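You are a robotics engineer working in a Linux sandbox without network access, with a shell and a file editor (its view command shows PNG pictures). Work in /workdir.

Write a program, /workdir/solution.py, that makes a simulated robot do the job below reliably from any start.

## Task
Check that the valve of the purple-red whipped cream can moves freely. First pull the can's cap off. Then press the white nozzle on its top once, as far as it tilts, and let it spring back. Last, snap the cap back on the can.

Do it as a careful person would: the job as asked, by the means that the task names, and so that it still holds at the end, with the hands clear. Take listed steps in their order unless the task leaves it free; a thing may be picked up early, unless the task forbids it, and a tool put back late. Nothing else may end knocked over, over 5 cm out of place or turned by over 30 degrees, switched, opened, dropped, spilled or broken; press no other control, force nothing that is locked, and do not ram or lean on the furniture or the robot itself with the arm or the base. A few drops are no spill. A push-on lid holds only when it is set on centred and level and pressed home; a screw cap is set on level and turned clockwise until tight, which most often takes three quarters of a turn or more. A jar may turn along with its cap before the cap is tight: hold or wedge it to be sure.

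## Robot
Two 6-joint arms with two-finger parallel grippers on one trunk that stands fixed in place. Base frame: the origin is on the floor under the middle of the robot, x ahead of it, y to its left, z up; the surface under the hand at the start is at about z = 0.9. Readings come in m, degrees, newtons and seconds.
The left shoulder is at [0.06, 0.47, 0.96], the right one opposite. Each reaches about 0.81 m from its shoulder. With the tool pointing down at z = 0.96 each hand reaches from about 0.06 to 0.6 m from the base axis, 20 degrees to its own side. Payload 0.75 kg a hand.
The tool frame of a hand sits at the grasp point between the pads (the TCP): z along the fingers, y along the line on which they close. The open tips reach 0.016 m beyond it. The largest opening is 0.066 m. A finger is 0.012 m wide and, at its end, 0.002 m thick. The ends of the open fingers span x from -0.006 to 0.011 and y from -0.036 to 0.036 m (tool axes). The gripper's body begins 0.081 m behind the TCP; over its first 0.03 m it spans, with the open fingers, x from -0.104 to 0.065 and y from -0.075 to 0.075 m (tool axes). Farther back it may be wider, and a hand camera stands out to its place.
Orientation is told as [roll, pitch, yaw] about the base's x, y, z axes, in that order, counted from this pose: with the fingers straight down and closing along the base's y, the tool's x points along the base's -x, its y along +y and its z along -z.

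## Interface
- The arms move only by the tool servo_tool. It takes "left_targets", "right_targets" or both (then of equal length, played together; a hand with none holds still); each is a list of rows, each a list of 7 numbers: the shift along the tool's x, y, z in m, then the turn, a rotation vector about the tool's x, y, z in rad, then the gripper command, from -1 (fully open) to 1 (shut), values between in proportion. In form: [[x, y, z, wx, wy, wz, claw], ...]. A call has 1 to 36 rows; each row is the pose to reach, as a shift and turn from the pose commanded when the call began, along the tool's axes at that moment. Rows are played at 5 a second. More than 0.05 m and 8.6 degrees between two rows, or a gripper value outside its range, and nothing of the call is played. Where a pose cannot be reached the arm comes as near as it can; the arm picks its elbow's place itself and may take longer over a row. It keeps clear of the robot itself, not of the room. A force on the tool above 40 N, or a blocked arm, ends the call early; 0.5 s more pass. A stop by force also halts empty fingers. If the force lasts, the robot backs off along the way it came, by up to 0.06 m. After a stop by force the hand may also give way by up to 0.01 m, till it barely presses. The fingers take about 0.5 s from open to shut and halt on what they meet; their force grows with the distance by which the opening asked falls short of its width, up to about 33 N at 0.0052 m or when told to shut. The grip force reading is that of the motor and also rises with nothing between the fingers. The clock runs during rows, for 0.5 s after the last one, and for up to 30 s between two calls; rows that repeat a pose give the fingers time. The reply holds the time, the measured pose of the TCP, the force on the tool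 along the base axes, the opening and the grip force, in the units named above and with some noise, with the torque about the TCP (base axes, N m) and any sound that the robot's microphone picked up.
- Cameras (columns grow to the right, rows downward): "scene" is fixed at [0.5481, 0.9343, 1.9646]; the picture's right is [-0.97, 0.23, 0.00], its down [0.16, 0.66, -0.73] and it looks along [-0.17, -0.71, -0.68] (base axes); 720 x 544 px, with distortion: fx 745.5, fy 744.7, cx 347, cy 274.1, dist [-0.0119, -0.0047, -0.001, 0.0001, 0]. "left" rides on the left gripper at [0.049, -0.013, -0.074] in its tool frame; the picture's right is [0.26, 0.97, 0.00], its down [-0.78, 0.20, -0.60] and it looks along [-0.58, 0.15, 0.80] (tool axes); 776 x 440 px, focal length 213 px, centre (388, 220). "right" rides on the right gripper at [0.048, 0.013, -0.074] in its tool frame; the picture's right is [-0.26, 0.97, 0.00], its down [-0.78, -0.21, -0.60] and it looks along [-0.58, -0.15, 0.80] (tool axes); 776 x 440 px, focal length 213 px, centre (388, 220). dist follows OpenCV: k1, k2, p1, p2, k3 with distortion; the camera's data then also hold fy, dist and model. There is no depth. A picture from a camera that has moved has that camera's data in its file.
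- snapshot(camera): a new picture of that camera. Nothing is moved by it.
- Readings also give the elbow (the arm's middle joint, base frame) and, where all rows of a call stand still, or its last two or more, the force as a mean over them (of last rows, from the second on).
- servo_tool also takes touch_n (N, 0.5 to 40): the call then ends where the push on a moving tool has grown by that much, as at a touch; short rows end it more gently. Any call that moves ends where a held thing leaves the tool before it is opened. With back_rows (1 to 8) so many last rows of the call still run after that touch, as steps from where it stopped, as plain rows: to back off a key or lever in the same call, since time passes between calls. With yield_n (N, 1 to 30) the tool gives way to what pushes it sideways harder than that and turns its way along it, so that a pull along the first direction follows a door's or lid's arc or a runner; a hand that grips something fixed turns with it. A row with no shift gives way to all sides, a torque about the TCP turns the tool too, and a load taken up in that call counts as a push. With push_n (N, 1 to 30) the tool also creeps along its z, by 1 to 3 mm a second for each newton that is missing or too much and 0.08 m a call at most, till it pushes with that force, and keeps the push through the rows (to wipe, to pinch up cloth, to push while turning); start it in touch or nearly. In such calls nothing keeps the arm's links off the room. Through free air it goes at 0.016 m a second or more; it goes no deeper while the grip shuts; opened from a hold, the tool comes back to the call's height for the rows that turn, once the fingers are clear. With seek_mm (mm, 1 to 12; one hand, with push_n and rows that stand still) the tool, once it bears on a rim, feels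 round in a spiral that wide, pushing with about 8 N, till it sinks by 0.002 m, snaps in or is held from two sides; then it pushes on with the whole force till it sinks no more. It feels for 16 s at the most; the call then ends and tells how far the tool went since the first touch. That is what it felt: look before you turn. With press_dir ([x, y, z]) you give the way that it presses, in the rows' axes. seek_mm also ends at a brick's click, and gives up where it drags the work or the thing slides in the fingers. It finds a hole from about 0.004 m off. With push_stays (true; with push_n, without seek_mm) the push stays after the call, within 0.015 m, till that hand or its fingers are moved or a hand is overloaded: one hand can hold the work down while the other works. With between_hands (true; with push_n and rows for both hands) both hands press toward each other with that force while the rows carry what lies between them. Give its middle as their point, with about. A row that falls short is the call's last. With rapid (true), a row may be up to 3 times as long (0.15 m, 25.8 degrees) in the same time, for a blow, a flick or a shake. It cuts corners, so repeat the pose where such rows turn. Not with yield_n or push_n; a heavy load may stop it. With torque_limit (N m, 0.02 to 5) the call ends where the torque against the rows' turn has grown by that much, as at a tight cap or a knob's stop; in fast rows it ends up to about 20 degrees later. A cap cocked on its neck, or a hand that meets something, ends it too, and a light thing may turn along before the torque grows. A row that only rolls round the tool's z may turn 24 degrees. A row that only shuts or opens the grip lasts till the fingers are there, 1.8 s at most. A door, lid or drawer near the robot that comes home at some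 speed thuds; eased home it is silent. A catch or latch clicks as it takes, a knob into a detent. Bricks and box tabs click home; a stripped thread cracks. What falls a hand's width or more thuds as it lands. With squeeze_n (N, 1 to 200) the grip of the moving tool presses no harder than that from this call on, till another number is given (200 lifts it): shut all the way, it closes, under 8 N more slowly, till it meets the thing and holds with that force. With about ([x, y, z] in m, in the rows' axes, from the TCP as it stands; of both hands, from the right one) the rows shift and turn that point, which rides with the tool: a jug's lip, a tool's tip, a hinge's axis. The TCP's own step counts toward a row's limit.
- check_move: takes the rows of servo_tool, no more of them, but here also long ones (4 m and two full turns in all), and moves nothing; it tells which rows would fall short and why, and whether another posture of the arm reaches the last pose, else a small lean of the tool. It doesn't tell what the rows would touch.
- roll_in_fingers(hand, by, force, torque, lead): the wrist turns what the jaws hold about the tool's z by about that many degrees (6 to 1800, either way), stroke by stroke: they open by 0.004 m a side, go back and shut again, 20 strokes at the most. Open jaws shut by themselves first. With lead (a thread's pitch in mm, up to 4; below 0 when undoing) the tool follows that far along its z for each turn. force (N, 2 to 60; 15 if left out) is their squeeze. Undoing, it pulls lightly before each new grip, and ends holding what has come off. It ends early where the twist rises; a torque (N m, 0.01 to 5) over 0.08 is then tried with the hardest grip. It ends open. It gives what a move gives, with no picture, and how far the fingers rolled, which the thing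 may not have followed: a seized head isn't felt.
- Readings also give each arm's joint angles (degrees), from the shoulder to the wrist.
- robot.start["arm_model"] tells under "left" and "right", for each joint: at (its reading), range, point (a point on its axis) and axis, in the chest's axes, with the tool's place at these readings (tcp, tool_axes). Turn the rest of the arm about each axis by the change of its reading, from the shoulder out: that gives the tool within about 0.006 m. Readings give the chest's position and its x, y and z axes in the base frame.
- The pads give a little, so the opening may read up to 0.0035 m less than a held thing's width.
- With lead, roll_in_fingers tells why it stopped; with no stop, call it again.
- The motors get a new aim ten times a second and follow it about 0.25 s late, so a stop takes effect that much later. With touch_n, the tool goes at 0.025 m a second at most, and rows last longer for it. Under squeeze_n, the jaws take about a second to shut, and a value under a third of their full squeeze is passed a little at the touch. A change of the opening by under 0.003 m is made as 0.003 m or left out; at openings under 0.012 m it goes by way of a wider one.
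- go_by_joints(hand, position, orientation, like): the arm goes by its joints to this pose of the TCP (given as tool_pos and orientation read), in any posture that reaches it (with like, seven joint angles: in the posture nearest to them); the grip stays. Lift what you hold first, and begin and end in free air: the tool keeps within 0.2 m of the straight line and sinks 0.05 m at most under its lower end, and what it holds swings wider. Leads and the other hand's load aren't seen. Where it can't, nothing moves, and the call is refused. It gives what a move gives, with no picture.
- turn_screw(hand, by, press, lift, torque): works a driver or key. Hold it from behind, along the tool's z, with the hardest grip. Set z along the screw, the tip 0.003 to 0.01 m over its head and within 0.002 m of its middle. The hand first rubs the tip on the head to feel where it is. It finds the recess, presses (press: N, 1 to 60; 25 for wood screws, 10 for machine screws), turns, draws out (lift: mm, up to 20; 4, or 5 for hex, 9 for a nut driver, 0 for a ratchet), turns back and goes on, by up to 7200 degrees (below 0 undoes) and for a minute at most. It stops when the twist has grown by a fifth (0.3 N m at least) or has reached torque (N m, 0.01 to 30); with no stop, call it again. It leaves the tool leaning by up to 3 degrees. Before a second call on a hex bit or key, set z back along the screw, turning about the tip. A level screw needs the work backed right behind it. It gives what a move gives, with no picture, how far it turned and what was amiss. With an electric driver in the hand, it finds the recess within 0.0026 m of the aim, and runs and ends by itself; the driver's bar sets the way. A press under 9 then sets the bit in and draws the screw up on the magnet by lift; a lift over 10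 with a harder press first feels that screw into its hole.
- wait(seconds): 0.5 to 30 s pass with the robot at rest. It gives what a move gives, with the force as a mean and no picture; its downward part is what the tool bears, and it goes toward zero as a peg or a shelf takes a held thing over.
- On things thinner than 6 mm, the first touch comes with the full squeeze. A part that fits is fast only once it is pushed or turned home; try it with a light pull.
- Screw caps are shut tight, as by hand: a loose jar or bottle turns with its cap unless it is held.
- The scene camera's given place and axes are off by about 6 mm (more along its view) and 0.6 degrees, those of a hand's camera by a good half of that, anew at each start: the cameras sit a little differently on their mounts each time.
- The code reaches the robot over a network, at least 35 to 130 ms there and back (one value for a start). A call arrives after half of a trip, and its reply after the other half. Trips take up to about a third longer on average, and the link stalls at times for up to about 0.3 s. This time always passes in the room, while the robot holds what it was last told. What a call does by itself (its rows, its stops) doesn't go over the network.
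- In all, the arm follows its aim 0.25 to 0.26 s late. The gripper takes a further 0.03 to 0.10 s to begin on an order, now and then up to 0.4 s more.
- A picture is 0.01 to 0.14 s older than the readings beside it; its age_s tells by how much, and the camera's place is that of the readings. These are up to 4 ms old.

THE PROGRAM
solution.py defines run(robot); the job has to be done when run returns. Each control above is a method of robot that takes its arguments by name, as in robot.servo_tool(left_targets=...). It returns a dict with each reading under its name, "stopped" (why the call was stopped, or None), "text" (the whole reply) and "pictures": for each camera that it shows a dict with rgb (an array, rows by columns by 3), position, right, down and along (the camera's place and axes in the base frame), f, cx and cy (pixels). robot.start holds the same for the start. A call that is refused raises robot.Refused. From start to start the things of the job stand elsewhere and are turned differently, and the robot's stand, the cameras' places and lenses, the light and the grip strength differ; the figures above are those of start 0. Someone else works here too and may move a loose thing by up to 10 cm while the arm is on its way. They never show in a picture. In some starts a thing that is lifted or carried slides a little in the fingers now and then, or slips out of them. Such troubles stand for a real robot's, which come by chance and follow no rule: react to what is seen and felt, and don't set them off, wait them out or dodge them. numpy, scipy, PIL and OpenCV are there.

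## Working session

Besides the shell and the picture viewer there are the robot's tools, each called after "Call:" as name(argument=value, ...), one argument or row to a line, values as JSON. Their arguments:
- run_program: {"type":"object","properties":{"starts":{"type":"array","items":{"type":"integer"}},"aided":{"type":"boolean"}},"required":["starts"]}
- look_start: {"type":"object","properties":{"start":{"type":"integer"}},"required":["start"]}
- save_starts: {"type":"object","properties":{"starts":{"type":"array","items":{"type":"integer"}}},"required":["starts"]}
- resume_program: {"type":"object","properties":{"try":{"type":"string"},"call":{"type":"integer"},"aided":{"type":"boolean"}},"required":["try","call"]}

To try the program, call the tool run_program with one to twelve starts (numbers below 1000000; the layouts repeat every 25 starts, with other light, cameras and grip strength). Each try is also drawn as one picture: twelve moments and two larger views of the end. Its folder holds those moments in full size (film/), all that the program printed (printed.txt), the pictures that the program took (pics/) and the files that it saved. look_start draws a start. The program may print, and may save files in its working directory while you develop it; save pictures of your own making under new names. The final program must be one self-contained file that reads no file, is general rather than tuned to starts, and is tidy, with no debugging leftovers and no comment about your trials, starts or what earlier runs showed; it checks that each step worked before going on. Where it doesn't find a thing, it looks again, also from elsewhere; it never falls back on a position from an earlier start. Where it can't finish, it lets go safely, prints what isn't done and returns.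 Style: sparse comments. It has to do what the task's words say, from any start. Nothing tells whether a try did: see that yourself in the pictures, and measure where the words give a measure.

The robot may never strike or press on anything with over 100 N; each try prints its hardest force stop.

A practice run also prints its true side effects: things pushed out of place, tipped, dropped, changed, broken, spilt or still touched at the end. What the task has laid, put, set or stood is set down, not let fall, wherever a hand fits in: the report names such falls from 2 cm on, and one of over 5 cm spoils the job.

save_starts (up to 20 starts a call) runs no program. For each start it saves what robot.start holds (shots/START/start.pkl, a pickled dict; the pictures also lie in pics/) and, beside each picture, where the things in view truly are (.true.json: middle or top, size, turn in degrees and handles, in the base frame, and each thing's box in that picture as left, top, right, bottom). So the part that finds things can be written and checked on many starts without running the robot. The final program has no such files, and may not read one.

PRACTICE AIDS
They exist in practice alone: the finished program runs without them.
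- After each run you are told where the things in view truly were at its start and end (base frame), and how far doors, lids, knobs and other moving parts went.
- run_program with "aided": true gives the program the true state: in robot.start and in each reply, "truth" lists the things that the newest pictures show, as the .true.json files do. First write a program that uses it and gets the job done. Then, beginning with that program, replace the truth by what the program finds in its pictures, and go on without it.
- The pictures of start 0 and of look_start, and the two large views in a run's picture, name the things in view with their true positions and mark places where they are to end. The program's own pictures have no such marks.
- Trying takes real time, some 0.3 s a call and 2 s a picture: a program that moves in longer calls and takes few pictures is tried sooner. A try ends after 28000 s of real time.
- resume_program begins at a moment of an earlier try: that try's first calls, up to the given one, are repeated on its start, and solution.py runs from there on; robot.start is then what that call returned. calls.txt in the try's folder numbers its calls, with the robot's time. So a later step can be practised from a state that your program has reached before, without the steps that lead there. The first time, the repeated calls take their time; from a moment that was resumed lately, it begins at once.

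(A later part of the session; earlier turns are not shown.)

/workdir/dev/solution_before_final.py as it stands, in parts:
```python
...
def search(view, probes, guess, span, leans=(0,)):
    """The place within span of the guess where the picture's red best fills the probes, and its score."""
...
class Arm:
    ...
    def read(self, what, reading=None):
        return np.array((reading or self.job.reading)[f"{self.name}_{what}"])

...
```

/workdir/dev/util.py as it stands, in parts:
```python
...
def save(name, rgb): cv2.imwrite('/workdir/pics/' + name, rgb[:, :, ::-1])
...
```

View /workdir/runs/044_start67/film.png

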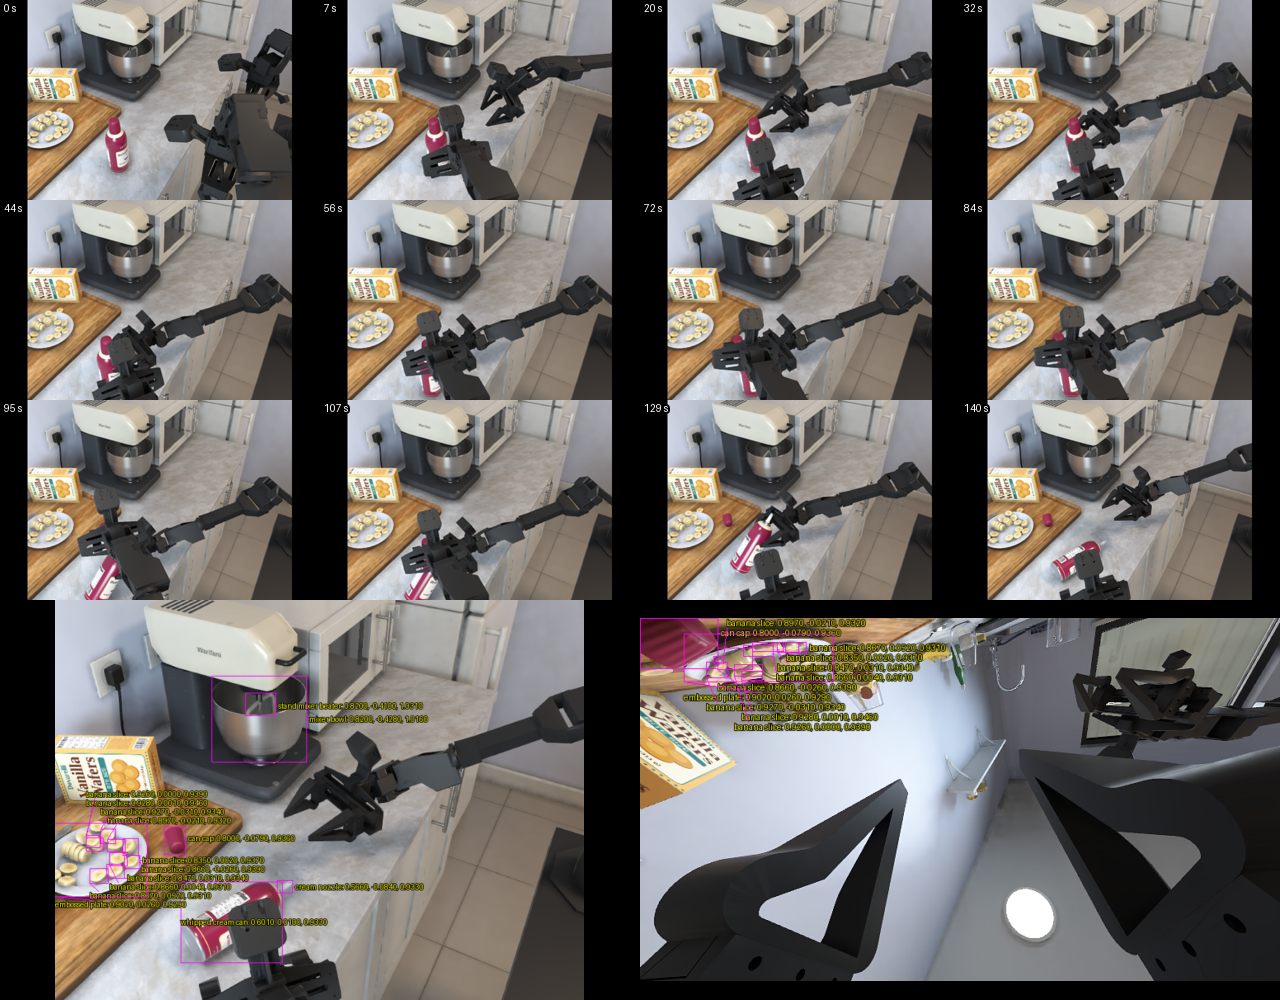

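```bash
cd /workdir && md5sum solution.py && ls runs/044_start67 runs/044_start67/pics | head -120 && cut -c1-200 runs/044_start67/calls.txt
```

```text
248cc2a92eec6f54cd660ce5437a195b  solution.py
runs/044_start67:
calls.txt
film
film.png
pics
printed.txt
solution.py

runs/044_start67/pics:
000_left.json
000_left.png
000_right.json
000_right.png
000_scene.json
000_scene.png
001_scene.json
001_scene.png
004_left.json
004_left.png
005_right.json
005_right.png
007_scene.json
007_scene.png
011_left.json
011_left.png
012_right.json
012_right.png
015_right.json
015_right.png
019_right.json
019_right.png
024_right.json
024_right.png
038_left.json
038_left.png
041_left.json
041_left.png
045_left.json
045_left.png
049_left.json
049_left.png
054_left.json
054_left.png
057_left.json
057_left.png
061_left.json
061_left.png
065_left.json
065_left.png
068_left.json
068_left.png
070_left.json
070_left.png
072_left.json
072_left.png
075_left.json
075_left.png
077_left.json
077_left.png
079_left.json
079_left.png
081_left.json
081_left.png
084_left.json
084_left.png
086_left.json
086_left.png
088_left.json
088_left.png
090_left.json
090_left.png
094_left.json
094_left.png
096_left.json
096_left.png
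100_left.json
100_left.png
102_left.json
102_left.png
107_left.json
107_left.png
110_left.json
110_left.png
114_left.json
114_left.png
117_left.json
117_left.png
122_left.json
122_left.png
123_left.json
123_left.png
124_left.json
124_left.png
125_left.json
125_left.png
126_left.json
126_left.png
127_left.json
127_left.png
1 0.1 s snapshot
2 2.5 s go_by_joints
3 4.7 s go_by_joints
4 4.8 s snapshot
5 6.5 s snapshot
6 8.3 s snapshot
7 14.4 s go_by_joints
8 17.1 s go_by_joints
9 17.2 s snapshot
10 17.5 s snapshot
11 20.1 s servo_tool
12 20.1 s snapshot
13 22.1 s servo_tool
14 23.3 s servo_tool
15 24.4 s servo_tool
16 24.5 s snapshot
17 25.9 s servo_tool
18 27.1 s servo_tool
19 28.3 s servo_tool
20 28.4 s snapshot
21 31.8 s servo_tool
22 32.9 s servo_tool
23 34.1 s servo_tool
24 36.1 s servo_tool
25 37.9 s servo_tool
26 39.1 s servo_tool
27 42.5 s servo_tool
28 43.8 s servo_tool
29 46.0 s servo_tool
30 47.6 s servo_tool
31 47.7 s snapshot
32 49.9 s servo_tool
33 50.0 s snapshot
34 52.0 s servo_tool
35 53.1 s servo_tool
36 54.3 s servo_tool
37 54.4 s snapshot
38 55.8 s servo_tool
39 57.4 s servo_tool
40 57.4 s snapshot
41 59.2 s servo_tool
42 60.3 s wait
43 61.9 s servo_tool
44 62.0 s snapshot
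45 63.9 s servo_tool
46 65.5 s servo_tool
47 65.5 s snapshot
48 66.9 s servo_tool
49 68.1 s servo_tool
50 68.2 s snapshot
51 69.5 s servo_tool
52 70.7 s servo_tool
53 71.9 s servo_tool
54 72.0 s snapshot
55 73.5 s servo_tool
56 73.6 s snapshot
57 74.9 s servo_tool
58 75.0 s snapshot
59 76.4 s servo_tool
60 76.5 s snapshot
61 77.8 s servo_tool
62 77.9 s snapshot
63 79.4 s servo_tool
64 79.5 s snapshot
65 80.9 s servo_tool
66 80.9 s snapshot
67 82.3 s servo_tool
68 82.4 s snapshot
69 83.7 s servo_tool
70 83.8 s snapshot
71 85.1 s servo_tool
72 85.2 s snapshot
73 86.6 s servo_tool
74 86.6 s snapshot
75 88.0 s servo_tool
76 88.1 s snapshot
77 90.2 s servo_tool
78 91.6 s servo_tool
79 91.7 s snapshot
80 93.4 s servo_tool
81 93.5 s snapshot
82 95.4 s servo_tool
83 96.6 s servo_tool
84 96.7 s snapshot
85 98.8 s servo_tool
86 98.9 s snapshot
87 100.5 s servo_tool
88 101.7 s servo_tool
89 102.9 s servo_tool
90 103.0 s snapshot
91 104.5 s servo_tool
92 105.6 s servo_tool
93 105.7 s snapshot
94 107.1 s servo_tool
95 108.3 s servo_tool
96 108.4 s snapshot
97 109.8 s servo_tool
98 111.0 s servo_tool
99 111.1 s snapshot
100 112.8 s servo_tool
101 114.3 s servo_tool
102 115.5 s servo_tool
103 115.6 s snapshot
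104 115.9 s snapshot
105 116.2 s snapshot
106 116.6 s snapshot
107 117.0 s snapshot
108 117.3 s snapshot
109 120.7 s servo_tool
110 122.3 s servo_tool
111 124.1 s servo_tool
112 125.3 s servo_tool
113 128.7 s servo_tool
114 129.9 s servo_tool
115 132.1 s servo_tool
116 133.4 s servo_tool
117 134.8 s servo_tool
118 137.2 s servo_tool
119 140.4 s servo_tool
```

```bash
cd /workdir && python3 - <<'EOF'
from PIL import Image, ImageDraw
names=['038','057','068','072','077','081','084','086','088','090','094','100']
W,H=388,220
im=Image.new('RGB',(W*3,H*4))
for i,n in enumerate(names):
    a=Image.open(f'runs/044_start67/pics/{n}_left.png').convert('RGB').crop((194,0,582,220))
    ImageDraw.Draw(a).text((3,3),n,fill=(255,255,0))
    im.paste(a,((i%3)*W,(i//3)*H))
im.save('dev/m67.png')
EOF
ls runs/044_start67/film; cat mk.sh; ls src dev; cat dev/lg.sh dev/pr.sh
```

```text
00_0s.png
01_7s.png
02_20s.png
03_32s.png
04_44s.png
05_56s.png
06_72s.png
07_84s.png
08_95s.png
09_107s.png
10_129s.png
11_140s.png
#!/bin/bash
cd /workdir; cat src/a_see.py src/b_arm.py src/c_job.py > solution.py
[ -n "$1" ] && cat dev/harness.py dev/$1.py >> solution.py
python3 -c "import ast;ast.parse(open('solution.py').read())"
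dev:
base.py
cal.py
cases.txt
e1.py
e2.py
e3.py
e4.py
ed.py
ex.py
f1.py
f2.py
f3.py
harness.py
held.py
inhand.py
j1.py
j2.py
j3.py
k1.py
k2.py
k3.py
kin.py
lab.py
lc.py
lg.sh
m67.png
p1.py
pp.py
pq.py
pr.sh
replay.txt
rp.py
sm.py
sn.py
solution_before_final.py
src_v1
src_v2
src_v3
src_v4
src_v5.py
sz.py
t1.py
t10.py
t2.py
t3.py
t4.py
t5.py
t6.py
t7.py
t8.py
t9.py
util.py
vis.py
vw.py
x1.py
x2.py
x3.py
x4.py

src:
a_see.py
b_arm.py
c_job.py
#!/bin/bash
# usage: lg.sh run [from-call] [width]
sed -n "/^#${2:-1} /,\$p" /workdir/runs/$1/log.txt | grep -v " snap \|^  File\|^    [a-z~^]\|Traceback\|^ *~*^\|^$" | sed 's/\[ */[/g; s/  */ /g; s/\.0 / /g; s/\. / /g; s/ t=[0-9.]* / /' | cut -c1-${3:-190}
#!/bin/bash
grep "PLAN" /workdir/runs/$1/log.txt | cut -c1-200 | sed 's/\[ */[/g; s/  */ /g'
grep "tilt_nozzle [lr] t\|PUSH" /workdir/runs/$1/log.txt | sed 's/\[ */[/g; s/  */ /g; s/[a-z_]*.tilt_nozzle//; s/ t=[0-9.]* p=[^]]*\]//; s/op=[0-9.]*//; s/can=\[[^]]*\]//; s/cap=[^]]*\][^ ]*//; s/\. / /g; s/\.\]/]/g' | paste -d' ' - - | cut -c1-${2:-170}
```

View /workdir/dev/m67.png

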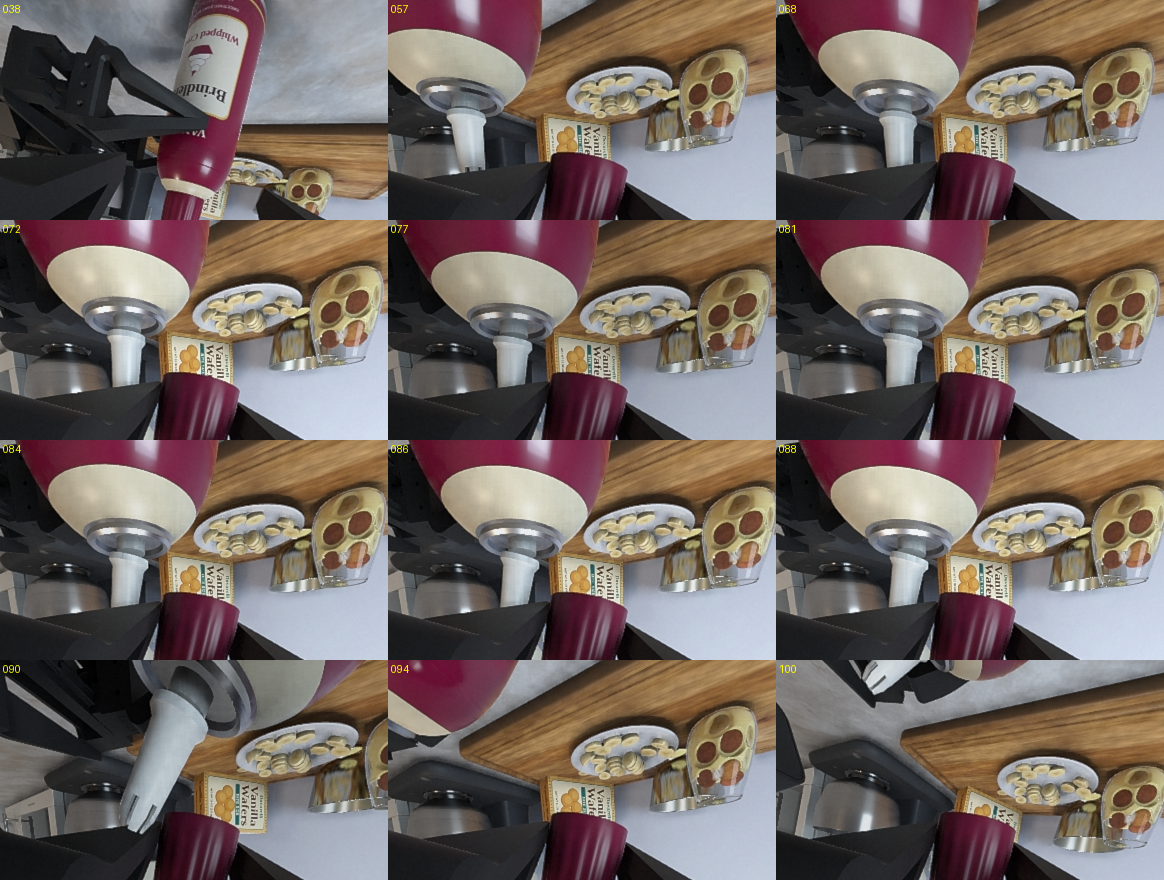

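```bash
cd /workdir && ./mk.sh x1 && cat dev/harness.py dev/x1.py dev/x3.py dev/pq.py
```

```text
# ---------------------------------------------------------------- development harness
import pickle, os, sys, time, traceback
np.set_printoptions(precision=1, suppress=True, linewidth=220)
LOCS = []; SPY = []
class Spy:
    def __init__(s, robot, replay=None):
        s.r = robot; s.Refused = robot.Refused; s.n = 0; s.h = 'left'; s.truth = {}; s.old = []; s.log = []
        s.start = robot.start
        if replay == 'auto':
            replay = None
            for name, n in [l.split() for l in open('/workdir/dev/replay.txt')] if robot.start['clock'] > 0 else []:
                o = pickle.load(open(f'/workdir/runs/{name}/spy.pkl', 'rb'))[int(n)]
                if np.allclose(o['left_tool_pos'] + o['right_tool_pos'], list(robot.start['left_tool_pos']) + list(robot.start['right_tool_pos']), atol=3e-3) and abs(o['clock'] - robot.start['clock']) < 0.6: replay = name, int(n)
            assert replay or robot.start['clock'] == 0
        if replay:
            old = pickle.load(open(f'/workdir/runs/{replay[0]}/spy.pkl', 'rb'))
            s.start = old[0]; s.old = old[1:replay[1] + 1]
        s.log.append(s.start); s.note(s.start); s.last = s.start
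    def note(s, o):
        for t in o.get('truth', []) or []: s.truth[t['name']] = t
    def tline(s):
        T = s.truth; out = ''
        for n in ('whipped cream can', 'can cap'):
            if n in T: out += f" {n[-3:]}={(np.array(T[n]['centre']) * 1000).round().astype(int)}/{T[n].get('tilt')}/{T[n].get('yaw')}"
        if 'cream nozzle' in T: out += f" noz={T['cream nozzle']['now']},{T.get('valve stem', {}).get('now')}"
        return out
    def __getattr__(s, name):
        def call(**k):
            o = s.old.pop(0) if s.old else getattr(s.r, name)(**k)
            s.n += 1; s.log.append(o); s.note(o)
            who = '/'.join(f.name for f in traceback.extract_stack()[:-1] if f.name not in ('call', 'play', 'ease', 'strain', 'follow', 'move1', 'go', 'run', '<module>', 'picture', 'view', 'step1', 'attempt', '<lambda>'))
            who = '/'.join(who.split('/')[-2:])
            if name != 'snapshot':
                s.last = o
                h = s.h = k.get('hand') or ([x[:-8] for x in k if x.endswith('_targets')] or [s.h])[0]
                heard = [l for l in o['text'].split('\n') if l.startswith('heard')]
                print(f"#{s.n} {who} {h[0]} t={o['clock']} p={np.array(o[h + '_tool_pos']) * 1000} F={np.array(o[h + '_wrist_force']).round().astype(int)} op={o[h + '_opening'] * 1000:.1f}{s.tline()} {heard or ''} {o['stopped'] or ''} {' '.join(l for l in o['text'].splitlines() if 'out of reach' in l)}")
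            else: print(f"#{s.n} {who} snap {k['camera']}")
            return o
        return call
    def dump(s):
        pickle.dump(s.log, open('spy.pkl', 'wb')); pickle.dump(LOCS, open('locs.pkl', 'wb'))
def spy_on():
    g = globals(); fit0, search0, plan0, mount0, move0, loc0 = fit, search, make_plan, mount_error, Arm.move, locate; Q = []
    def fit1(*a, **k):
        o = fit0(*a, **k); Q.append(o[1]); return o
    def search1(*a, **k):
        o = search0(*a, **k); Q.append(o[1]); return o
    def loc1(view, shape, guess, *a, **k):
        Q.clear(); p = loc0(view, shape, guess, *a, **k)
        LOCS.append((SPY[0].n, (view.eye, view.axes), shape.edges.__name__, tuple(guess), a, k, p and tuple(p)))
        print(f'     loc {shape.edges.__name__[:-6]}', (np.array(Q) * 100).round().astype(int), p and f'seat={p.seat * 1000} lean={np.degrees(p.axis[:2])} moved={(p.seat - guess.seat) * 1000}'); return p
    def plan1(arms, seat, turn, *a):
        p = plan0(arms, seat, turn, *a); print(f'     PLAN turn={turn:.0f} holder={p.holder.name} cost={p.cost:.1f} side={p.side} shift={p.shift is not None and p.shift * 1000} askew={wrap(p.turn - p.press.azimuth - p.side * FINGER_BACK):.0f}', *(np.array(s) for s in (p.take, p.hold, p.pull, p.press))); return p
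    def mount1(shots):
        m = mount0(shots); print('     mount', m * 1000); return m
    def move1(s, p, R, *a, **k):
        move0(s, p, R, *a, **k); pm, Rm = s.pose()
        print(f'     move miss={(pm - p) * 1000} {np.degrees(Rotation.from_matrix(Rm @ R.T).magnitude()):.1f}deg q={np.degrees(s.joints()).round().astype(int)}')
    cal0 = Arm.calibrate
    def cal1(s):
        cal0(s); print(f'     zero {s.name[0]}', np.degrees(s.zero), f'seat={s.can.seat * 1000} lean={np.degrees(s.can.axis[:2])} drift={s.drift * 1000:.1f}')
    Arm.calibrate = cal1
    check0, miss0, past0, attempt0, work0 = Job.check_cap, Job.cap_miss, Job.past_touch, Job.attempt, Job.work
    def check1(s, *a, **k):
        check0(s, *a, **k); print("   CAP", s.cap.seat * 1000, np.degrees(s.cap.axis), s.opener.read("opening"))
    def miss1(s):
        m = miss0(s)
        if sys._getframe(1).f_code.co_name in ('lower_cap', 'push_home'): print("   MISS", m * 1000)
        return m
    def past1(s):
        off = past0(s); v = sys._getframe(1).f_locals
        if 'force' in v: print("   PUSH", v['force'], np.array([off @ v['way'], (off - v['line']) @ np.cross(UP, v['way']), off @ s.opener.can.axis]) * 1000, np.degrees(s.opener.joints() - v['before']), s.holder.read("wrist_force"), (v['anchor'] - s.holder.pose()[0]) * 1000)
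        return off
    def noted(step):
        def step1(*a):
            try: return step(*a)
            except Exception as e:
                print("   NOTE", step.__name__, repr(e), '' if isinstance(e, (Trouble, Lost)) else traceback.format_exc()); raise
        return step1
    Job.check_cap, Job.cap_miss, Job.past_touch, Job.work = check1, miss1, past1, noted(work0)
    Job.attempt = lambda s, step, *a, **k: attempt0(s, noted(step), *a, **k)
    g.update(locate=loc1, fit=fit1, search=search1, make_plan=plan1, mount_error=mount1); Arm.move = move1
def dev_run(robot, body, replay=None):
    out = sys.stdout; sys.stdout = open('log.txt', 'w'); spy = Spy(robot, replay); SPY[:] = [spy]; spy_on()
    try: body(spy)
    except Exception: traceback.print_exc(file=sys.stdout)
    spy.dump(); sys.stdout.close(); sys.stdout = out
body = run
def run(robot): dev_run(robot, body)
def body(robot):
    job = Job(robot); job.uncap(); job.press_nozzle()
def run(robot): dev_run(robot, body, 'auto')
import sys,re,glob,numpy as np
for d in sorted(sum((glob.glob(f'/workdir/runs/{a}*') for a in sys.argv[1:]),[])):
    out=[];cur=''
    for l in open(d+'/log.txt'):
        if 'tilt_nozzle' in l and ' F=' in l:
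            F=np.linalg.norm([float(x) for x in re.search(r'F=\[([^]]*)\]',l).group(1).split()])
            n=re.search(r'noz=([-0-9.]+),([-0-9.]+)',l)
            cur=f"F{F:.0f}"+(f" n{float(n.group(1)):.1f}/{float(n.group(2)):.0f}" if n else '')+('*' if 'click' in l else '')+(' STOP' if 'stopped' in l else '')
        if 'PUSH' in l:
            v=[float(x) for x in re.search(r'\[([^]]*)\]',l).group(1).split()]
            f=int(l.split()[1])
            if f>=6: out.append(f"{f}:{v[0]:.1f},{v[1]:.0f},{v[2]:.0f} {cur}")
    print(d.split('/')[-1],' | '.join(out))
```

Call:
run_program(
  starts=[67],
  aided=false,
)

```text
start 67: the program ran to its end; ended at 141 s after 118 calls; force stops 0; side effects: cream can tipped; cream can/cap tipped; cream can was pushed out of place; picture: runs/045_start67/film.png
truly, at the start (base frame, m): whipped cream can middle [0.598, 0.012, 0.984], turned -92.0 degrees; can cap middle [0.598, 0.012, 1.088], turned -92.0 degrees
truly, at the end (base frame, m): whipped cream can middle [0.559, -0.003, 0.933], turned -23.0 degrees; cream nozzle middle [0.521, -0.095, 0.933], turned to 0.0 degrees (shut 0.0, open 14.0); valve stem middle [0.527, -0.08, 0.933], turned to 0.0 degrees (shut -14.0, open 14.0); can cap middle [0.762, 0.133, 0.936], turned -106.0 degrees; banana slice middle [0.835, 0.002, 0.937], turned 74.0 degrees; banana slice middle [0.866, -0.026, 0.939], turned -150.0 degrees; banana slice middle [0.847, 0.031, 0.934], turned -38.0 degrees; banana slice middle [0.866, 0.004, 0.931], turned 46.0 degrees; banana slice middle [0.867, 0.052, 0.931], turned -120.0 degrees; banana slice middle [0.897, -0.021, 0.932], turned 129.0 degrees; stand mixer beater middle [0.82, -0.41, 1.031], turned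 to 0.0 degrees (shut 0.0, open 180.0); embossed plate middle [0.902, 0.026, 0.929], turned -78.0 degrees; mixer bowl middle [0.82, -0.428, 1.016], turned -90.0 degrees; banana slice middle [0.927, -0.031, 0.934], turned -65.0 degrees; banana slice middle [0.928, 0.001, 0.946], turned -93.0 degrees; banana slice middle [0.926, 0.0, 0.939], turned -176.0 degrees
truly, parts that move: cream nozzle turns from 0 (shut) to 14 (open) degrees: 0 at the start, -0.3 to 13.9 on the way, 0 at the end; valve stem turns from -14 (shut) to 14 (open) degrees: 0 at the start, -0.3 to 3.7 on the way, 0 at the end; stand mixer beater turns from 0 (shut) to 180 (open) degrees: 0 at the start, 0 to 0 on the way, 0 at the end
```

```bash
cd /workdir && ./mk.sh && dev/lg.sh 045_start67 1 200 | sed -n 1,200p | grep -v "move miss" | cut -c1-200 | head -190
```

```text
#2 survey/travel l p=[478.8 111.6 1106.9] F=[15 -14 6] op=65.9 
#3 survey/travel r p=[482 -93.4 1105.3] F=[18 17 8] op=65.9 
 mount [0.5 3 -1 ]
 loc can [89 81 81 81 82] seat=[598.9 10.4 1070.3] lean=[1.8 3.1] moved=[-1.6 -0.1 5.8]
 zero l [-0 0.1 0.2 -2.3 0.5 -1.5] seat=[601.2 15.9 1065.5] lean=[0.2 0.2] drift=0.0
 mount [-0.2 -0.8 1 ]
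 loc can [78 82 82 82 38] seat=[601.2 -3.3 1044.5] lean=[2.1 0.1] moved=[0.7 -13.8 -20 ]
 zero r [0 -0.3 -0.6 -0.9 -1.1 -0.6] seat=[607 -1.7 1060.1] lean=[-0.2 -0.3] drift=0.0
 loc can [78 74 75 75 74] seat=[602.8 8.1 1059.3] lean=[-0 -0.] moved=[-1.3 1 -3.6]
 PLAN turn=-94 holder=right cost=4.6 side=-1 shift=[-33.6 80 0 ] askew=13 [1.7 65.2 0 ] [1.4 63.5 0 ] [0.2 -36.9 34 ] [0.4 -28.9 28 ]
#7 take_can/travel l p=[485.7 151.6 1079.5] F=[14 -10 2] op=65.9 
#8 take_can/travel r p=[564.8 -99.3 1055.7] F=[2 3 4] op=65.9 
 loc can [87 74 74 74 74] seat=[601.9 21.3 1067.1] lean=[-0.6 0.5] moved=[0.7 5.4 1.7]
 zero l [0 -0.1 -0.2 -3.7 1.7 0.3] seat=[603.4 25.7 1065.7] lean=[0 0.1] drift=1.4
 loc can [71 78 78 78 19] seat=[645.8 -5.8 1074.2] lean=[-1.4 1.3] moved=[38.8 -4 14.1]
 zero r [0 0.7 0.6 -2.2 -6 0.6] seat=[622.8 6 1063.1] lean=[0 0.] drift=3.2
#11 close_in/move r p=[618.2 -50.6 1074.3] F=[-20 -12 0] op=65.9 
 loc can [74 70 70 70 70] seat=[619.7 2.6 1059.4] lean=[-0.4 -0 ] moved=[-3.1 -3.4 -3.7]
 zero r [0 0.3 0.8 -2.3 -5.8 1 ] seat=[619.2 2 1060.7] lean=[-0.1 -0 ] drift=5.4
#13 close_in/move r p=[635 -15.6 1075.9] F=[-22 -14 0] op=65.9 
#14 close_in/move r p=[635.4 -13.5 1077.6] F=[-22 -15 0] op=65.9 
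#15 close_in/move r p=[635.1 -13.6 1075.9] F=[10 6 -3] op=65.9 
 loc can [68 82 82 82 82] seat=[617.9 -0.2 1058.2] lean=[1.3 0.8] moved=[-1.3 -2.2 -2.5]
 zero r [0 0.1 0.8 -2.4 -5.7 0.9] seat=[617.8 -0.5 1060.3] lean=[1 0.9] drift=8.7
#17 take_can/move r p=[632 -16.9 1015 ] F=[4 4 6] op=65.9 
#18 take_can/move r p=[632.5 -16.4 1015.4] F=[-15 -9 3] op=65.9 
#19 grip/relax r p=[632.1 -16.4 1014 ] F=[-2 -2 0] op=65.9 
#20 grip_can/grip r p=[632.1 -16.4 1014.2] F=[-1 0 0] op=64.7 
#21 carry/move r p=[633.7 -16 1016.3] F=[1 1 -10] op=64.7 
#22 carry/move r p=[634.3 -16.9 1031.6] F=[0 2 -11] op=64.7 
#23 carry/move r p=[597.5 61.1 1033.5] F=[-14 -18 3] op=64.7 
#24 carry/move r p=[597.4 62.5 1028.4] F=[-18 -18 3] op=64.7 
#25 carry/move r p=[595.4 64.8 1013.7] F=[-2 -1 6] op=64.7 
#26 uncap/take_can r p=[594.7 65.1 1013.6] F=[-11 -9 12] op=64.7 
 loc can [84 88 88 88 88] seat=[564.9 106.1 1066.7] lean=[-0.2 -1.3] moved=[-3.3 -0.6 1 ]
#28 close_in/move l p=[528.9 127.6 1087.2] F=[-12 8 -4] op=65.9 
 loc can [86 88 88 88 88] seat=[564.9 106.7 1066.7] lean=[0.1 -1.3] moved=[-0 0.6 0 ]
#30 close_in/move l p=[560.9 105.2 1083.6] F=[-15 11 -6] op=65.9 
#31 close_in/move l p=[560 103.2 1084.5] F=[-5 4 2] op=65.9 
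#32 close_in/move l p=[559.4 102.1 1084.5] F=[-8 7 -1] op=65.9 
 loc can [84 86 86 86 86] seat=[565.3 107 1067 ] lean=[0.2 -1.3] moved=[0.4 0.3 0.3]
#34 close_in/move l p=[561.7 103.3 1086.1] F=[-14 10 -3] op=65.9 
#35 close_in/move l p=[560.7 101.5 1086.6] F=[15 -9 4] op=65.9 
#36 close_in/move l p=[560.4 103.4 1083 ] F=[15 -12 4] op=65.9 
 loc can [85 85 85 85 85] seat=[565.4 107.4 1067.3] lean=[0.3 -1.2] moved=[0.1 0.4 0.2]
#38 close_in/move l p=[562.1 103.9 1087 ] F=[2 -2 -3] op=65.9 
#39 close_in/move l p=[561.2 103.8 1083.8] F=[17 -11 4] op=65.9 
 loc can [84 85 85 85 85] seat=[565.3 107.6 1067.1] lean=[0.4 -1.2] moved=[-0.1 0.1 -0.2]
#41 grip/relax l p=[560.9 102.9 1086.2] F=[-3 2 -2] op=65.9 
#42 take_cap/grip l p=[561.3 103.3 1086.3] F=[4 -1 2] op=34.9 
 loc can [82 83 83 83 83] seat=[565.4 107.6 1067 ] lean=[0.3 -1.1] moved=[0.1 0 -0.1]
#44 pull_cap/tug l p=[561.4 102.9 1107.6] F=[7 -4 -3] op=34.9 ['heard: pop'] 
#45 pull_cap/tug l p=[561.3 102.8 1108.7] F=[7 -4 -2] op=34.9 
#46 raise_cap/move l p=[559.9 101.2 1143.7] F=[-13 9 -8] op=34.9 
 loc cap [95 88 88 88 88] seat=[565.1 106.5 1124 ] lean=[-2.3 -0.3] moved=[-0.3 0.6 -0.3]
 CAP [12.1 0.1 12.1] [-47.9 -0 -31.4] 0.0349
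#48 press_nozzle/move l p=[586.3 137.7 1148.2] F=[19 -12 5] op=34.9 
#49 press_nozzle/move l p=[587.2 141 1111.9] F=[4 -3 6] op=34.9 
 loc body [46 89 89 89 89] seat=[566 109.1 1066.9] lean=[0 -0.9] moved=[0.6 1.6 -0.1]
#51 press_nozzle/move l p=[585.2 134.3 1110.9] F=[3 -1 7] op=34.9 
#52 press_nozzle/move l p=[584.3 132.5 1109.9] F=[2 0 7] op=34.9 
 loc body [46 89 89 89 89] seat=[566.2 108.9 1066.7] lean=[0.2 -0.9] moved=[0.2 -0.2 -0.2]
#54 press_nozzle/move l p=[581.8 127.8 1108.8] F=[-14 10 -5] op=34.9 
#55 press_nozzle/tilt_nozzle l p=[580.4 125.3 1108.9] F=[-2 2 -1] op=34.9 
 loc body [44 86 86 57 86] seat=[566.1 108.6 1066.8] lean=[0.3 -0.9] moved=[-0.1 -0.3 0.1]
 PUSH 2 [0.6 -1.1 0.3] [0.3 0.1 -0.2 -0.4 0.2 0.6] [1.7 4.6 10.2] [0.8 -1 1.2]
#57 press_nozzle/tilt_nozzle l p=[579.1 122.7 1109.6] F=[-10 10 -6] op=34.9 
 loc body [44 85 85 85 85] seat=[566.7 108.3 1066.8] lean=[0.2 -0.9] moved=[0.6 -0.3 -0 ]
 PUSH 4 [3 -2.7 1.1] [0.6 0.1 -0.3 -0.7 0.3 1.1] [8.9 8.5 11.3] [0.4 -0.5 1.3]
#59 press_nozzle/tilt_nozzle l p=[580.3 121.6 1110.1] F=[-5 9 1] op=34.9 
 loc body [42 85 85 85 85] seat=[567.2 107.7 1066.9] lean=[0.1 -1 ] moved=[0.5 -0.7 0.1]
 PUSH 6 [3.4 -1.9 1.5] [0.6 0.4 -0.7 -0.6 0.1 1.2] [2.4 3.2 13 ] [-0.2 -0 0.9]
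#61 press_nozzle/tilt_nozzle l p=[580.6 120.8 1109.4] F=[-2 8 7] op=34.9 
 loc body [41 84 84 13 84] seat=[566.9 107 1067 ] lean=[0.1 -1 ] moved=[-0.4 -0.7 0.1]
 PUSH 8 [3.6 -1.1 0.9] [0.7 0.5 -0.6 -1.1 -0.1 2.2] [0.6 -2 10.7] [0.3 0.1 0.9]
#63 press_nozzle/tilt_nozzle l p=[582 119.9 1107.6] F=[-2 10 8] op=34.9 
 loc body [42 86 86 50 86] seat=[567.6 106.8 1066.8] lean=[0.1 -1.2] moved=[0.7 -0.2 -0.2]
 PUSH 10 [4.3 -0.3 -0.5] [0.8 0.8 -0.6 -1.9 -0.7 3.4] [-5.9 -7.8 12.7] [-0.3 0.5 0.4]
#65 press_nozzle/tilt_nozzle l p=[582.5 118.9 1107.9] F=[-2 10 2] op=34.9 ['heard: click'] 
 loc body [41 87 87 87 87] seat=[567.6 106.6 1067 ] lean=[0.1 -1.3] moved=[-0.1 -0.2 0.2]
 PUSH 12 [5.2 0.4 -0.4] [0.8 0.9 -0.4 -2.2 -1.5 3.8] [-7.1 -14.4 13.8] [-0.2 0.8 0.3]
#67 press_nozzle/tilt_nozzle l p=[581.5 117.9 1107.8] F=[-11 19 -4] op=34.9 
 loc body [41 88 88 87 88] seat=[567.4 106.6 1067.2] lean=[0.1 -1.4] moved=[-0.2 0 0.2]
 PUSH 14 [6.2 -0.4 -0.7] [1 0.8 -0.4 -2.3 -1.3 3.9] [-6 -15.2 12.4] [-0 0.9 0.1]
#69 press_nozzle/tilt_nozzle l p=[581.2 117.2 1108.2] F=[-4 18 1] op=34.9 
 loc body [40 88 88 65 88] seat=[567.1 106.5 1067.2] lean=[0 -1.4] moved=[-0.3 -0.1 -0.1]
 PUSH 16 [6.7 -0.2 -0.2] [1.1 0.9 -0.5 -2.9 -1.2 4.4] [-9.4 -23.8 11.9] [0.2 0.9 0.2]
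#71 press_nozzle/tilt_nozzle l p=[579.9 115.3 1108.1] F=[1 14 4] op=34.9 
 loc body [41 84 84 48 84] seat=[567.2 106.1 1067.4] lean=[0 -1.5] moved=[0 -0.4 0.2]
 PUSH 18 [8.2 -1.5 -0.6] [1.3 0.8 -0.4 -2.4 -1.4 3.7] [-8.8 -23.3 11.8] [-0.1 0.9 0 ]
#73 press_nozzle/tilt_nozzle l p=[578.4 112.3 1109 ] F=[-7 20 0] op=34.9 
 loc body [39 86 86 86 86] seat=[565.4 104.8 1068.5] lean=[-0.9 -2.8] moved=[-1.7 -1.3 1.1]
 PUSH 20 [9.1 -0.8 -0.7] [1.6 0.9 -0.7 -2.4 -1.3 3.7] [-13.1 -32.4 12.6] [0.8 0.2 -0.2]
#75 press_nozzle/tilt_nozzle l p=[573.6 104.4 1110.8] F=[-5 21 1] op=34.9 
 loc body [36 28 46 46 20] None
 PUSH 22 [17.3 -4.9 1.6] [2.4 0.9 -0.7 -2.9 -1.6 4.2] [-8.1 -29.5 14.2] [2.4 -2.3 -2.4]
#77 press_nozzle/tilt_nozzle l p=[552 70.3 1106.4] F=[-5 4 2] op=34.9 
 loc body [12 21 20 27 23] None
 PUSH 24 [53.1 -24.1 -0.4] [5.9 1.6 -0.8 -1.7 -2.7 4.5] [-4.7 -11.6 12.6] [16.6 -15.7 0.8]
#79 press_nozzle/tilt_nozzle l p=[584.5 125.4 1099 ] F=[5 -4 -3] op=34.9 
#80 press_nozzle/move l p=[585.6 129.2 1111.2] F=[9 -6 -3] op=34.9 
 loc body [22 25 23 21 10] None
#82 raise_cap/move l p=[584.6 128.7 1140.1] F=[-1 -2 -8] op=34.9 
 loc cap [93 91 91 91 91] seat=[593.6 137.7 1123.4] lean=[-13.6 -12 ] moved=[0.5 -0.1 0.5]
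 CAP [11.5 0.4 12.3] [-47.7 -0 -31.8] 0.0349
#84 set_cap_on/move l p=[558.2 93.3 1140.8] F=[-16 12 -8] op=34.9 
#85 set_cap_on/move l p=[558.6 93.9 1144.8] F=[2 -2 -6] op=34.9 
 loc cap [94 87 87 87 87] seat=[564 101.9 1125.9] lean=[-0.3 -2.9] moved=[-0.6 0.3 -0.1]
 CAP [12 0.4 11.8] [-47.9 -0.1 -31.5] 0.0349
 MISS [-1.4 -2.9 57.4]
#87 lower_cap/move l p=[559.4 99.5 1108.5] F=[17 -13 5] op=34.9 
 loc cap [94 87 87 87 87] seat=[564.3 105.9 1089.3] lean=[-1.1 -3.2] moved=[0.1 -0.3 -0.2]
 loc body [28 22 21 19 22] None
 CAP [12 0.2 12.1] [-47.9 -0.2 -31.5] 0.0349
 MISS [-1.1 1.1 20.9]
#89 lower_cap/move l p=[562.6 99.3 1091.8] F=[2 -1 6] op=34.9 
#90 lower_cap/move l p=[559.8 95.6 1092 ] F=[14 -10 1] op=34.9 
#91 lower_cap/move l p=[558.7 98.6 1089.8] F=[18 -13 4] op=34.9 
 loc cap [94 85 86 86 86] seat=[563.2 104.6 1070.8] lean=[-0.5 -3.4] moved=[-0.1 0.2 0.1]
 loc body [38 11 11 23 17] None
 CAP [12 0.3 11.9] [-48.2 -0.2 -31 ] 0.0349
 MISS [-2.2 -0.2 2.3]
#93 lower_cap/move l p=[562.3 98.4 1089.8] F=[-13 7 -4] op=34.9 
#94 lower_cap/move l p=[563.3 99.6 1090.6] F=[14 -11 2] op=34.9 
 loc cap [94 87 87 87 87] seat=[567.5 105.7 1071.5] lean=[-0.6 -3.3] moved=[-0.3 0 -0.1]
 loc body [36 16 17 25 18] None
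 CAP [12.3 0.1 11.8] [-48.1 -0.1 -31.1] 0.0349
 MISS [2.1 0.9 3 ]
#96 lower_cap/move l p=[560.4 99.2 1089.9] F=[18 -12 4] op=34.9 
#97 lower_cap/move l p=[560.8 98.3 1090.8] F=[-2 2 2] op=34.9 
 loc cap [94 83 83 83 83] seat=[565.3 104.6 1071.6] lean=[-0.8 -3.7] moved=[0.2 0.3 -0.1]
 loc body [38 15 22 27 29] None
 CAP [12.4 0.4 11.8] [-48.3 -0.3 -30.8] 0.0349
 MISS [-0.1 -0.2 3.1]
#99 grip/relax l p=[560 98.2 1088.3] F=[2 -3 6] op=34.9 
#100 leave_cap/grip l p=[561.4 100.1 1087.9] F=[-4 3 2] op=65.9 ['heard: thud'] 
#101 leave_cap/relax l p=[562.3 101.4 1088.1] F=[-2 2 -2] op=65.9 
 loc can [24 20 20 23 26] None
 NOTE snap_cap Trouble("the can isn't where it was") 
 loc can [24 21 20 22 27] None
 NOTE snap_cap Trouble("the can isn't where it was") 
 loc can [23 12 15 15 25] None
 NOTE snap_cap Trouble("the can isn't where it was") 
 loc can [23 15 15 16 26] None
 NOTE snap_cap Trouble("the can isn't where it was") 
 loc can [22 15 13 15 28] None
 NOTE snap_cap Trouble("the can isn't where it was") 
 loc can [23 11 11 17 29] None
 NOTE snap_cap Trouble("the can isn't where it was") 
#108 back_off/move l p=[463.2 180.2 1094.9] F=[13 -11 3] op=65.9 
#109 put_back/relax r p=[585.8 72.1 1010.7] F=[12 11 -3] op=64.5 
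#110 carry/move r p=[585.4 72 1026.8] F=[2 1 -11] op=64.5 
#111 carry/move r p=[587.7 71.4 1033 ] F=[8 7 -11] op=64.5 
#112 carry/move r p=[632.7 -16.5 1030.1] F=[20 14 -8] op=64.5 
#113 carry/move r p=[632.4 -16.9 1029 ] F=[27 17 -8] op=64.5 
#114 carry/move r p=[632.3 -14.8 1010.4] F=[4 2 4] op=64.5 
#115 grip/relax r p=[633 -15.5 1010 ] F=[3 1 -6] op=64.5 
#116 back_off/grip r p=[633.1 -15.4 1010.3] F=[2 1 -5] op=65.9 
#117 back_off/move r p=[631.5 -17 1085 ] F=[0 -1 -8] op=65.9 
#118 back_off/move r p=[578.5 -130.2 1072.6] F=[19 9 -3] op=65.9 
```

```bash
cd /workdir && ls runs | sed 's/_.*//' | uniq -c | tail -14 | tr '\n' ' '; cat > dev/pl.py <<'EOF'
import sys,re,glob,numpy as np
def vec(s): return np.array([float(x) for x in s.split()])
for d in sorted(sum((glob.glob(f'/workdir/runs/{a}*') for a in sys.argv[1:]),[])):
    try: L=open(d+'/log.txt').read().split('\n')
    except OSError: continue
    out=[];lean=None;l0=None;cur='';plan=''
    for l in L:
        if 'PLAN' in l:
            turn=float(re.search(r'turn=(\S+)',l).group(1)); a=re.findall(r'\[([^]]*)\]',l)
            plan=f"{'C' if 'shift=[' in l else '-'} rel={((turn-vec(a[-3])[1])+180)%360-180:.0f}"
            way=np.array([np.cos(np.radians(turn)),np.sin(np.radians(turn))])
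        if 'loc body' in l:
            m=re.search(r'lean=\[([^]]*)\]',l); lean=vec(m.group(1)) if m else None
        if 'tilt_nozzle' in l and ' F=' in l:
            n=re.search(r'noz=([-0-9.]+),([-0-9.]+)',l)
            cur=(f"n{float(n.group(1)):.1f}" if n else '')+('*' if 'click' in l else '')+('STOP' if 'stopped' in l else '')
        if 'PUSH' in l:
            f=int(l.split()[1]); v=vec(re.search(r'\[([^]]*)\]',l).group(1))
            if l0 is None: l0=lean
            if f>=8: out.append(f"{f}:{v[0]:.1f}/"+('None' if lean is None else f"{(lean-l0)@way:.1f}")+cur)
    print(d.split('/')[-1][3:],plan,' '.join(out))
EOF
python3 dev/pl.py 038 039 041 045
```

```text
      1 033       1 034      12 035       1 036       1 037       1 038       1 039       5 040      12 041       1 042       1 043      12 044       1 045       1 rp _start29 - rel=3 8:4.1/0.0n6.7 10:4.8/0.0n7.8 12:5.7/0.0n9.6* 14:7.0/0.1n11.7 16:7.3/0.1n12.2 18:8.3/0.3n14.0 20:8.4/0.6n14.0 22:2.8/1.3n4.1STOP
_start28 - rel=175 8:4.3/-0.0n7.0 10:5.2/0.1n8.8* 12:5.8/0.2n10.3 14:7.1/0.3n11.7 16:7.4/0.3n12.2 18:7.8/0.3n12.8 20:8.4/0.3n14.0 22:8.4/0.3n14.0 24:8.4/0.3n14.0
_start49 - rel=148 8:5.9/0.6* 10:7.8/0.6 12:8.0/0.9 14:8.4/1.1 16:8.4/1.2 18:8.5/1.2
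_start50 - rel=41 8:4.3/0.1 10:7.2/0.2* 12:7.9/0.3 14:8.1/0.3 16:8.1/0.5 18:8.2/0.7 20:7.9/0.7 22:7.9/0.8
_start51 - rel=-171 8:2.2/-0.1 10:2.4/-0.0 12:4.4/-0.0 14:5.3/-0.1 16:6.4/-0.3* 18:6.6/-0.2 20:7.9/-0.1 22:8.9/0.1 24:8.9/-0.1 26:9.3/-0.1 28:9.5/0.1 30:9.3/0.1 32:9.3/0.2 34:9.1/0.2
_start52 - rel=-0 8:4.2/0.2 10:4.9/0.3 12:5.9/0.4* 14:6.9/0.4 16:8.2/0.6 18:8.4/0.7 20:9.0/0.8 22:9.2/1.0 24:9.2/1.4 26:9.4/4.4
_start53 - rel=175 8:2.6/0.0 10:3.9/0.1 12:4.8/0.1* 14:6.0/0.1 16:6.2/0.1 18:6.4/0.1 20:6.7/0.1 22:6.6/0.4 24:6.7/0.6 26:7.2/0.7 28:7.7/0.6 30:1.1/0.6STOP
_start54 - rel=3 8:5.9/0.1* 10:6.9/0.1 12:7.6/0.3 14:7.7/0.5 16:8.0/0.6 18:8.1/0.7 20:8.1/0.9
_start55 - rel=172 8:4.0/-0.0 10:4.7/-0.0 12:5.5/0.1* 14:7.0/None 16:8.7/None 18:8.9/None 20:9.5/None 22:10.9/None 24:10.7/None 26:11.4/None 28:11.5/None 30:11.6/None
_start56 - rel=163 8:4.7/0.0* 10:6.1/0.0 12:7.2/0.4 14:7.9/0.7 16:8.2/1.1 18:8.3/1.1 20:8.3/1.4
_start57 - rel=46 8:5.7/0.0 10:7.7/0.2* 12:9.1/0.2 14:9.3/0.4 16:9.7/0.5 18:9.7/0.9 20:9.5/0.9 22:9.5/1.1
_start58 - rel=-48 8:3.0/0.0 10:4.7/-0.0 12:5.3/0.0* 14:6.2/-0.0 16:7.6/0.1 18:8.6/0.2 20:8.7/0.2 22:8.7/0.2 24:8.5/0.4 26:8.6/0.6
_start59 - rel=170 8:5.7/-0.5* 10:7.4/-0.6 12:7.5/-0.3 14:7.5/-0.1 16:7.5/0.1 18:7.7/0.2
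_start60 - rel=13 8:3.9/0.2* 10:4.3/0.2 12:6.5/0.3 14:7.2/0.5 16:7.6/0.7 18:8.0/0.9 20:7.9/1.3 22:8.0/1.4
_start67 C rel=-158 8:3.6/0.1 10:4.3/0.3 12:5.2/0.4* 14:6.2/0.5 16:6.7/0.5 18:8.2/0.6 20:9.1/2.0 22:17.3/None 24:53.1/None
```

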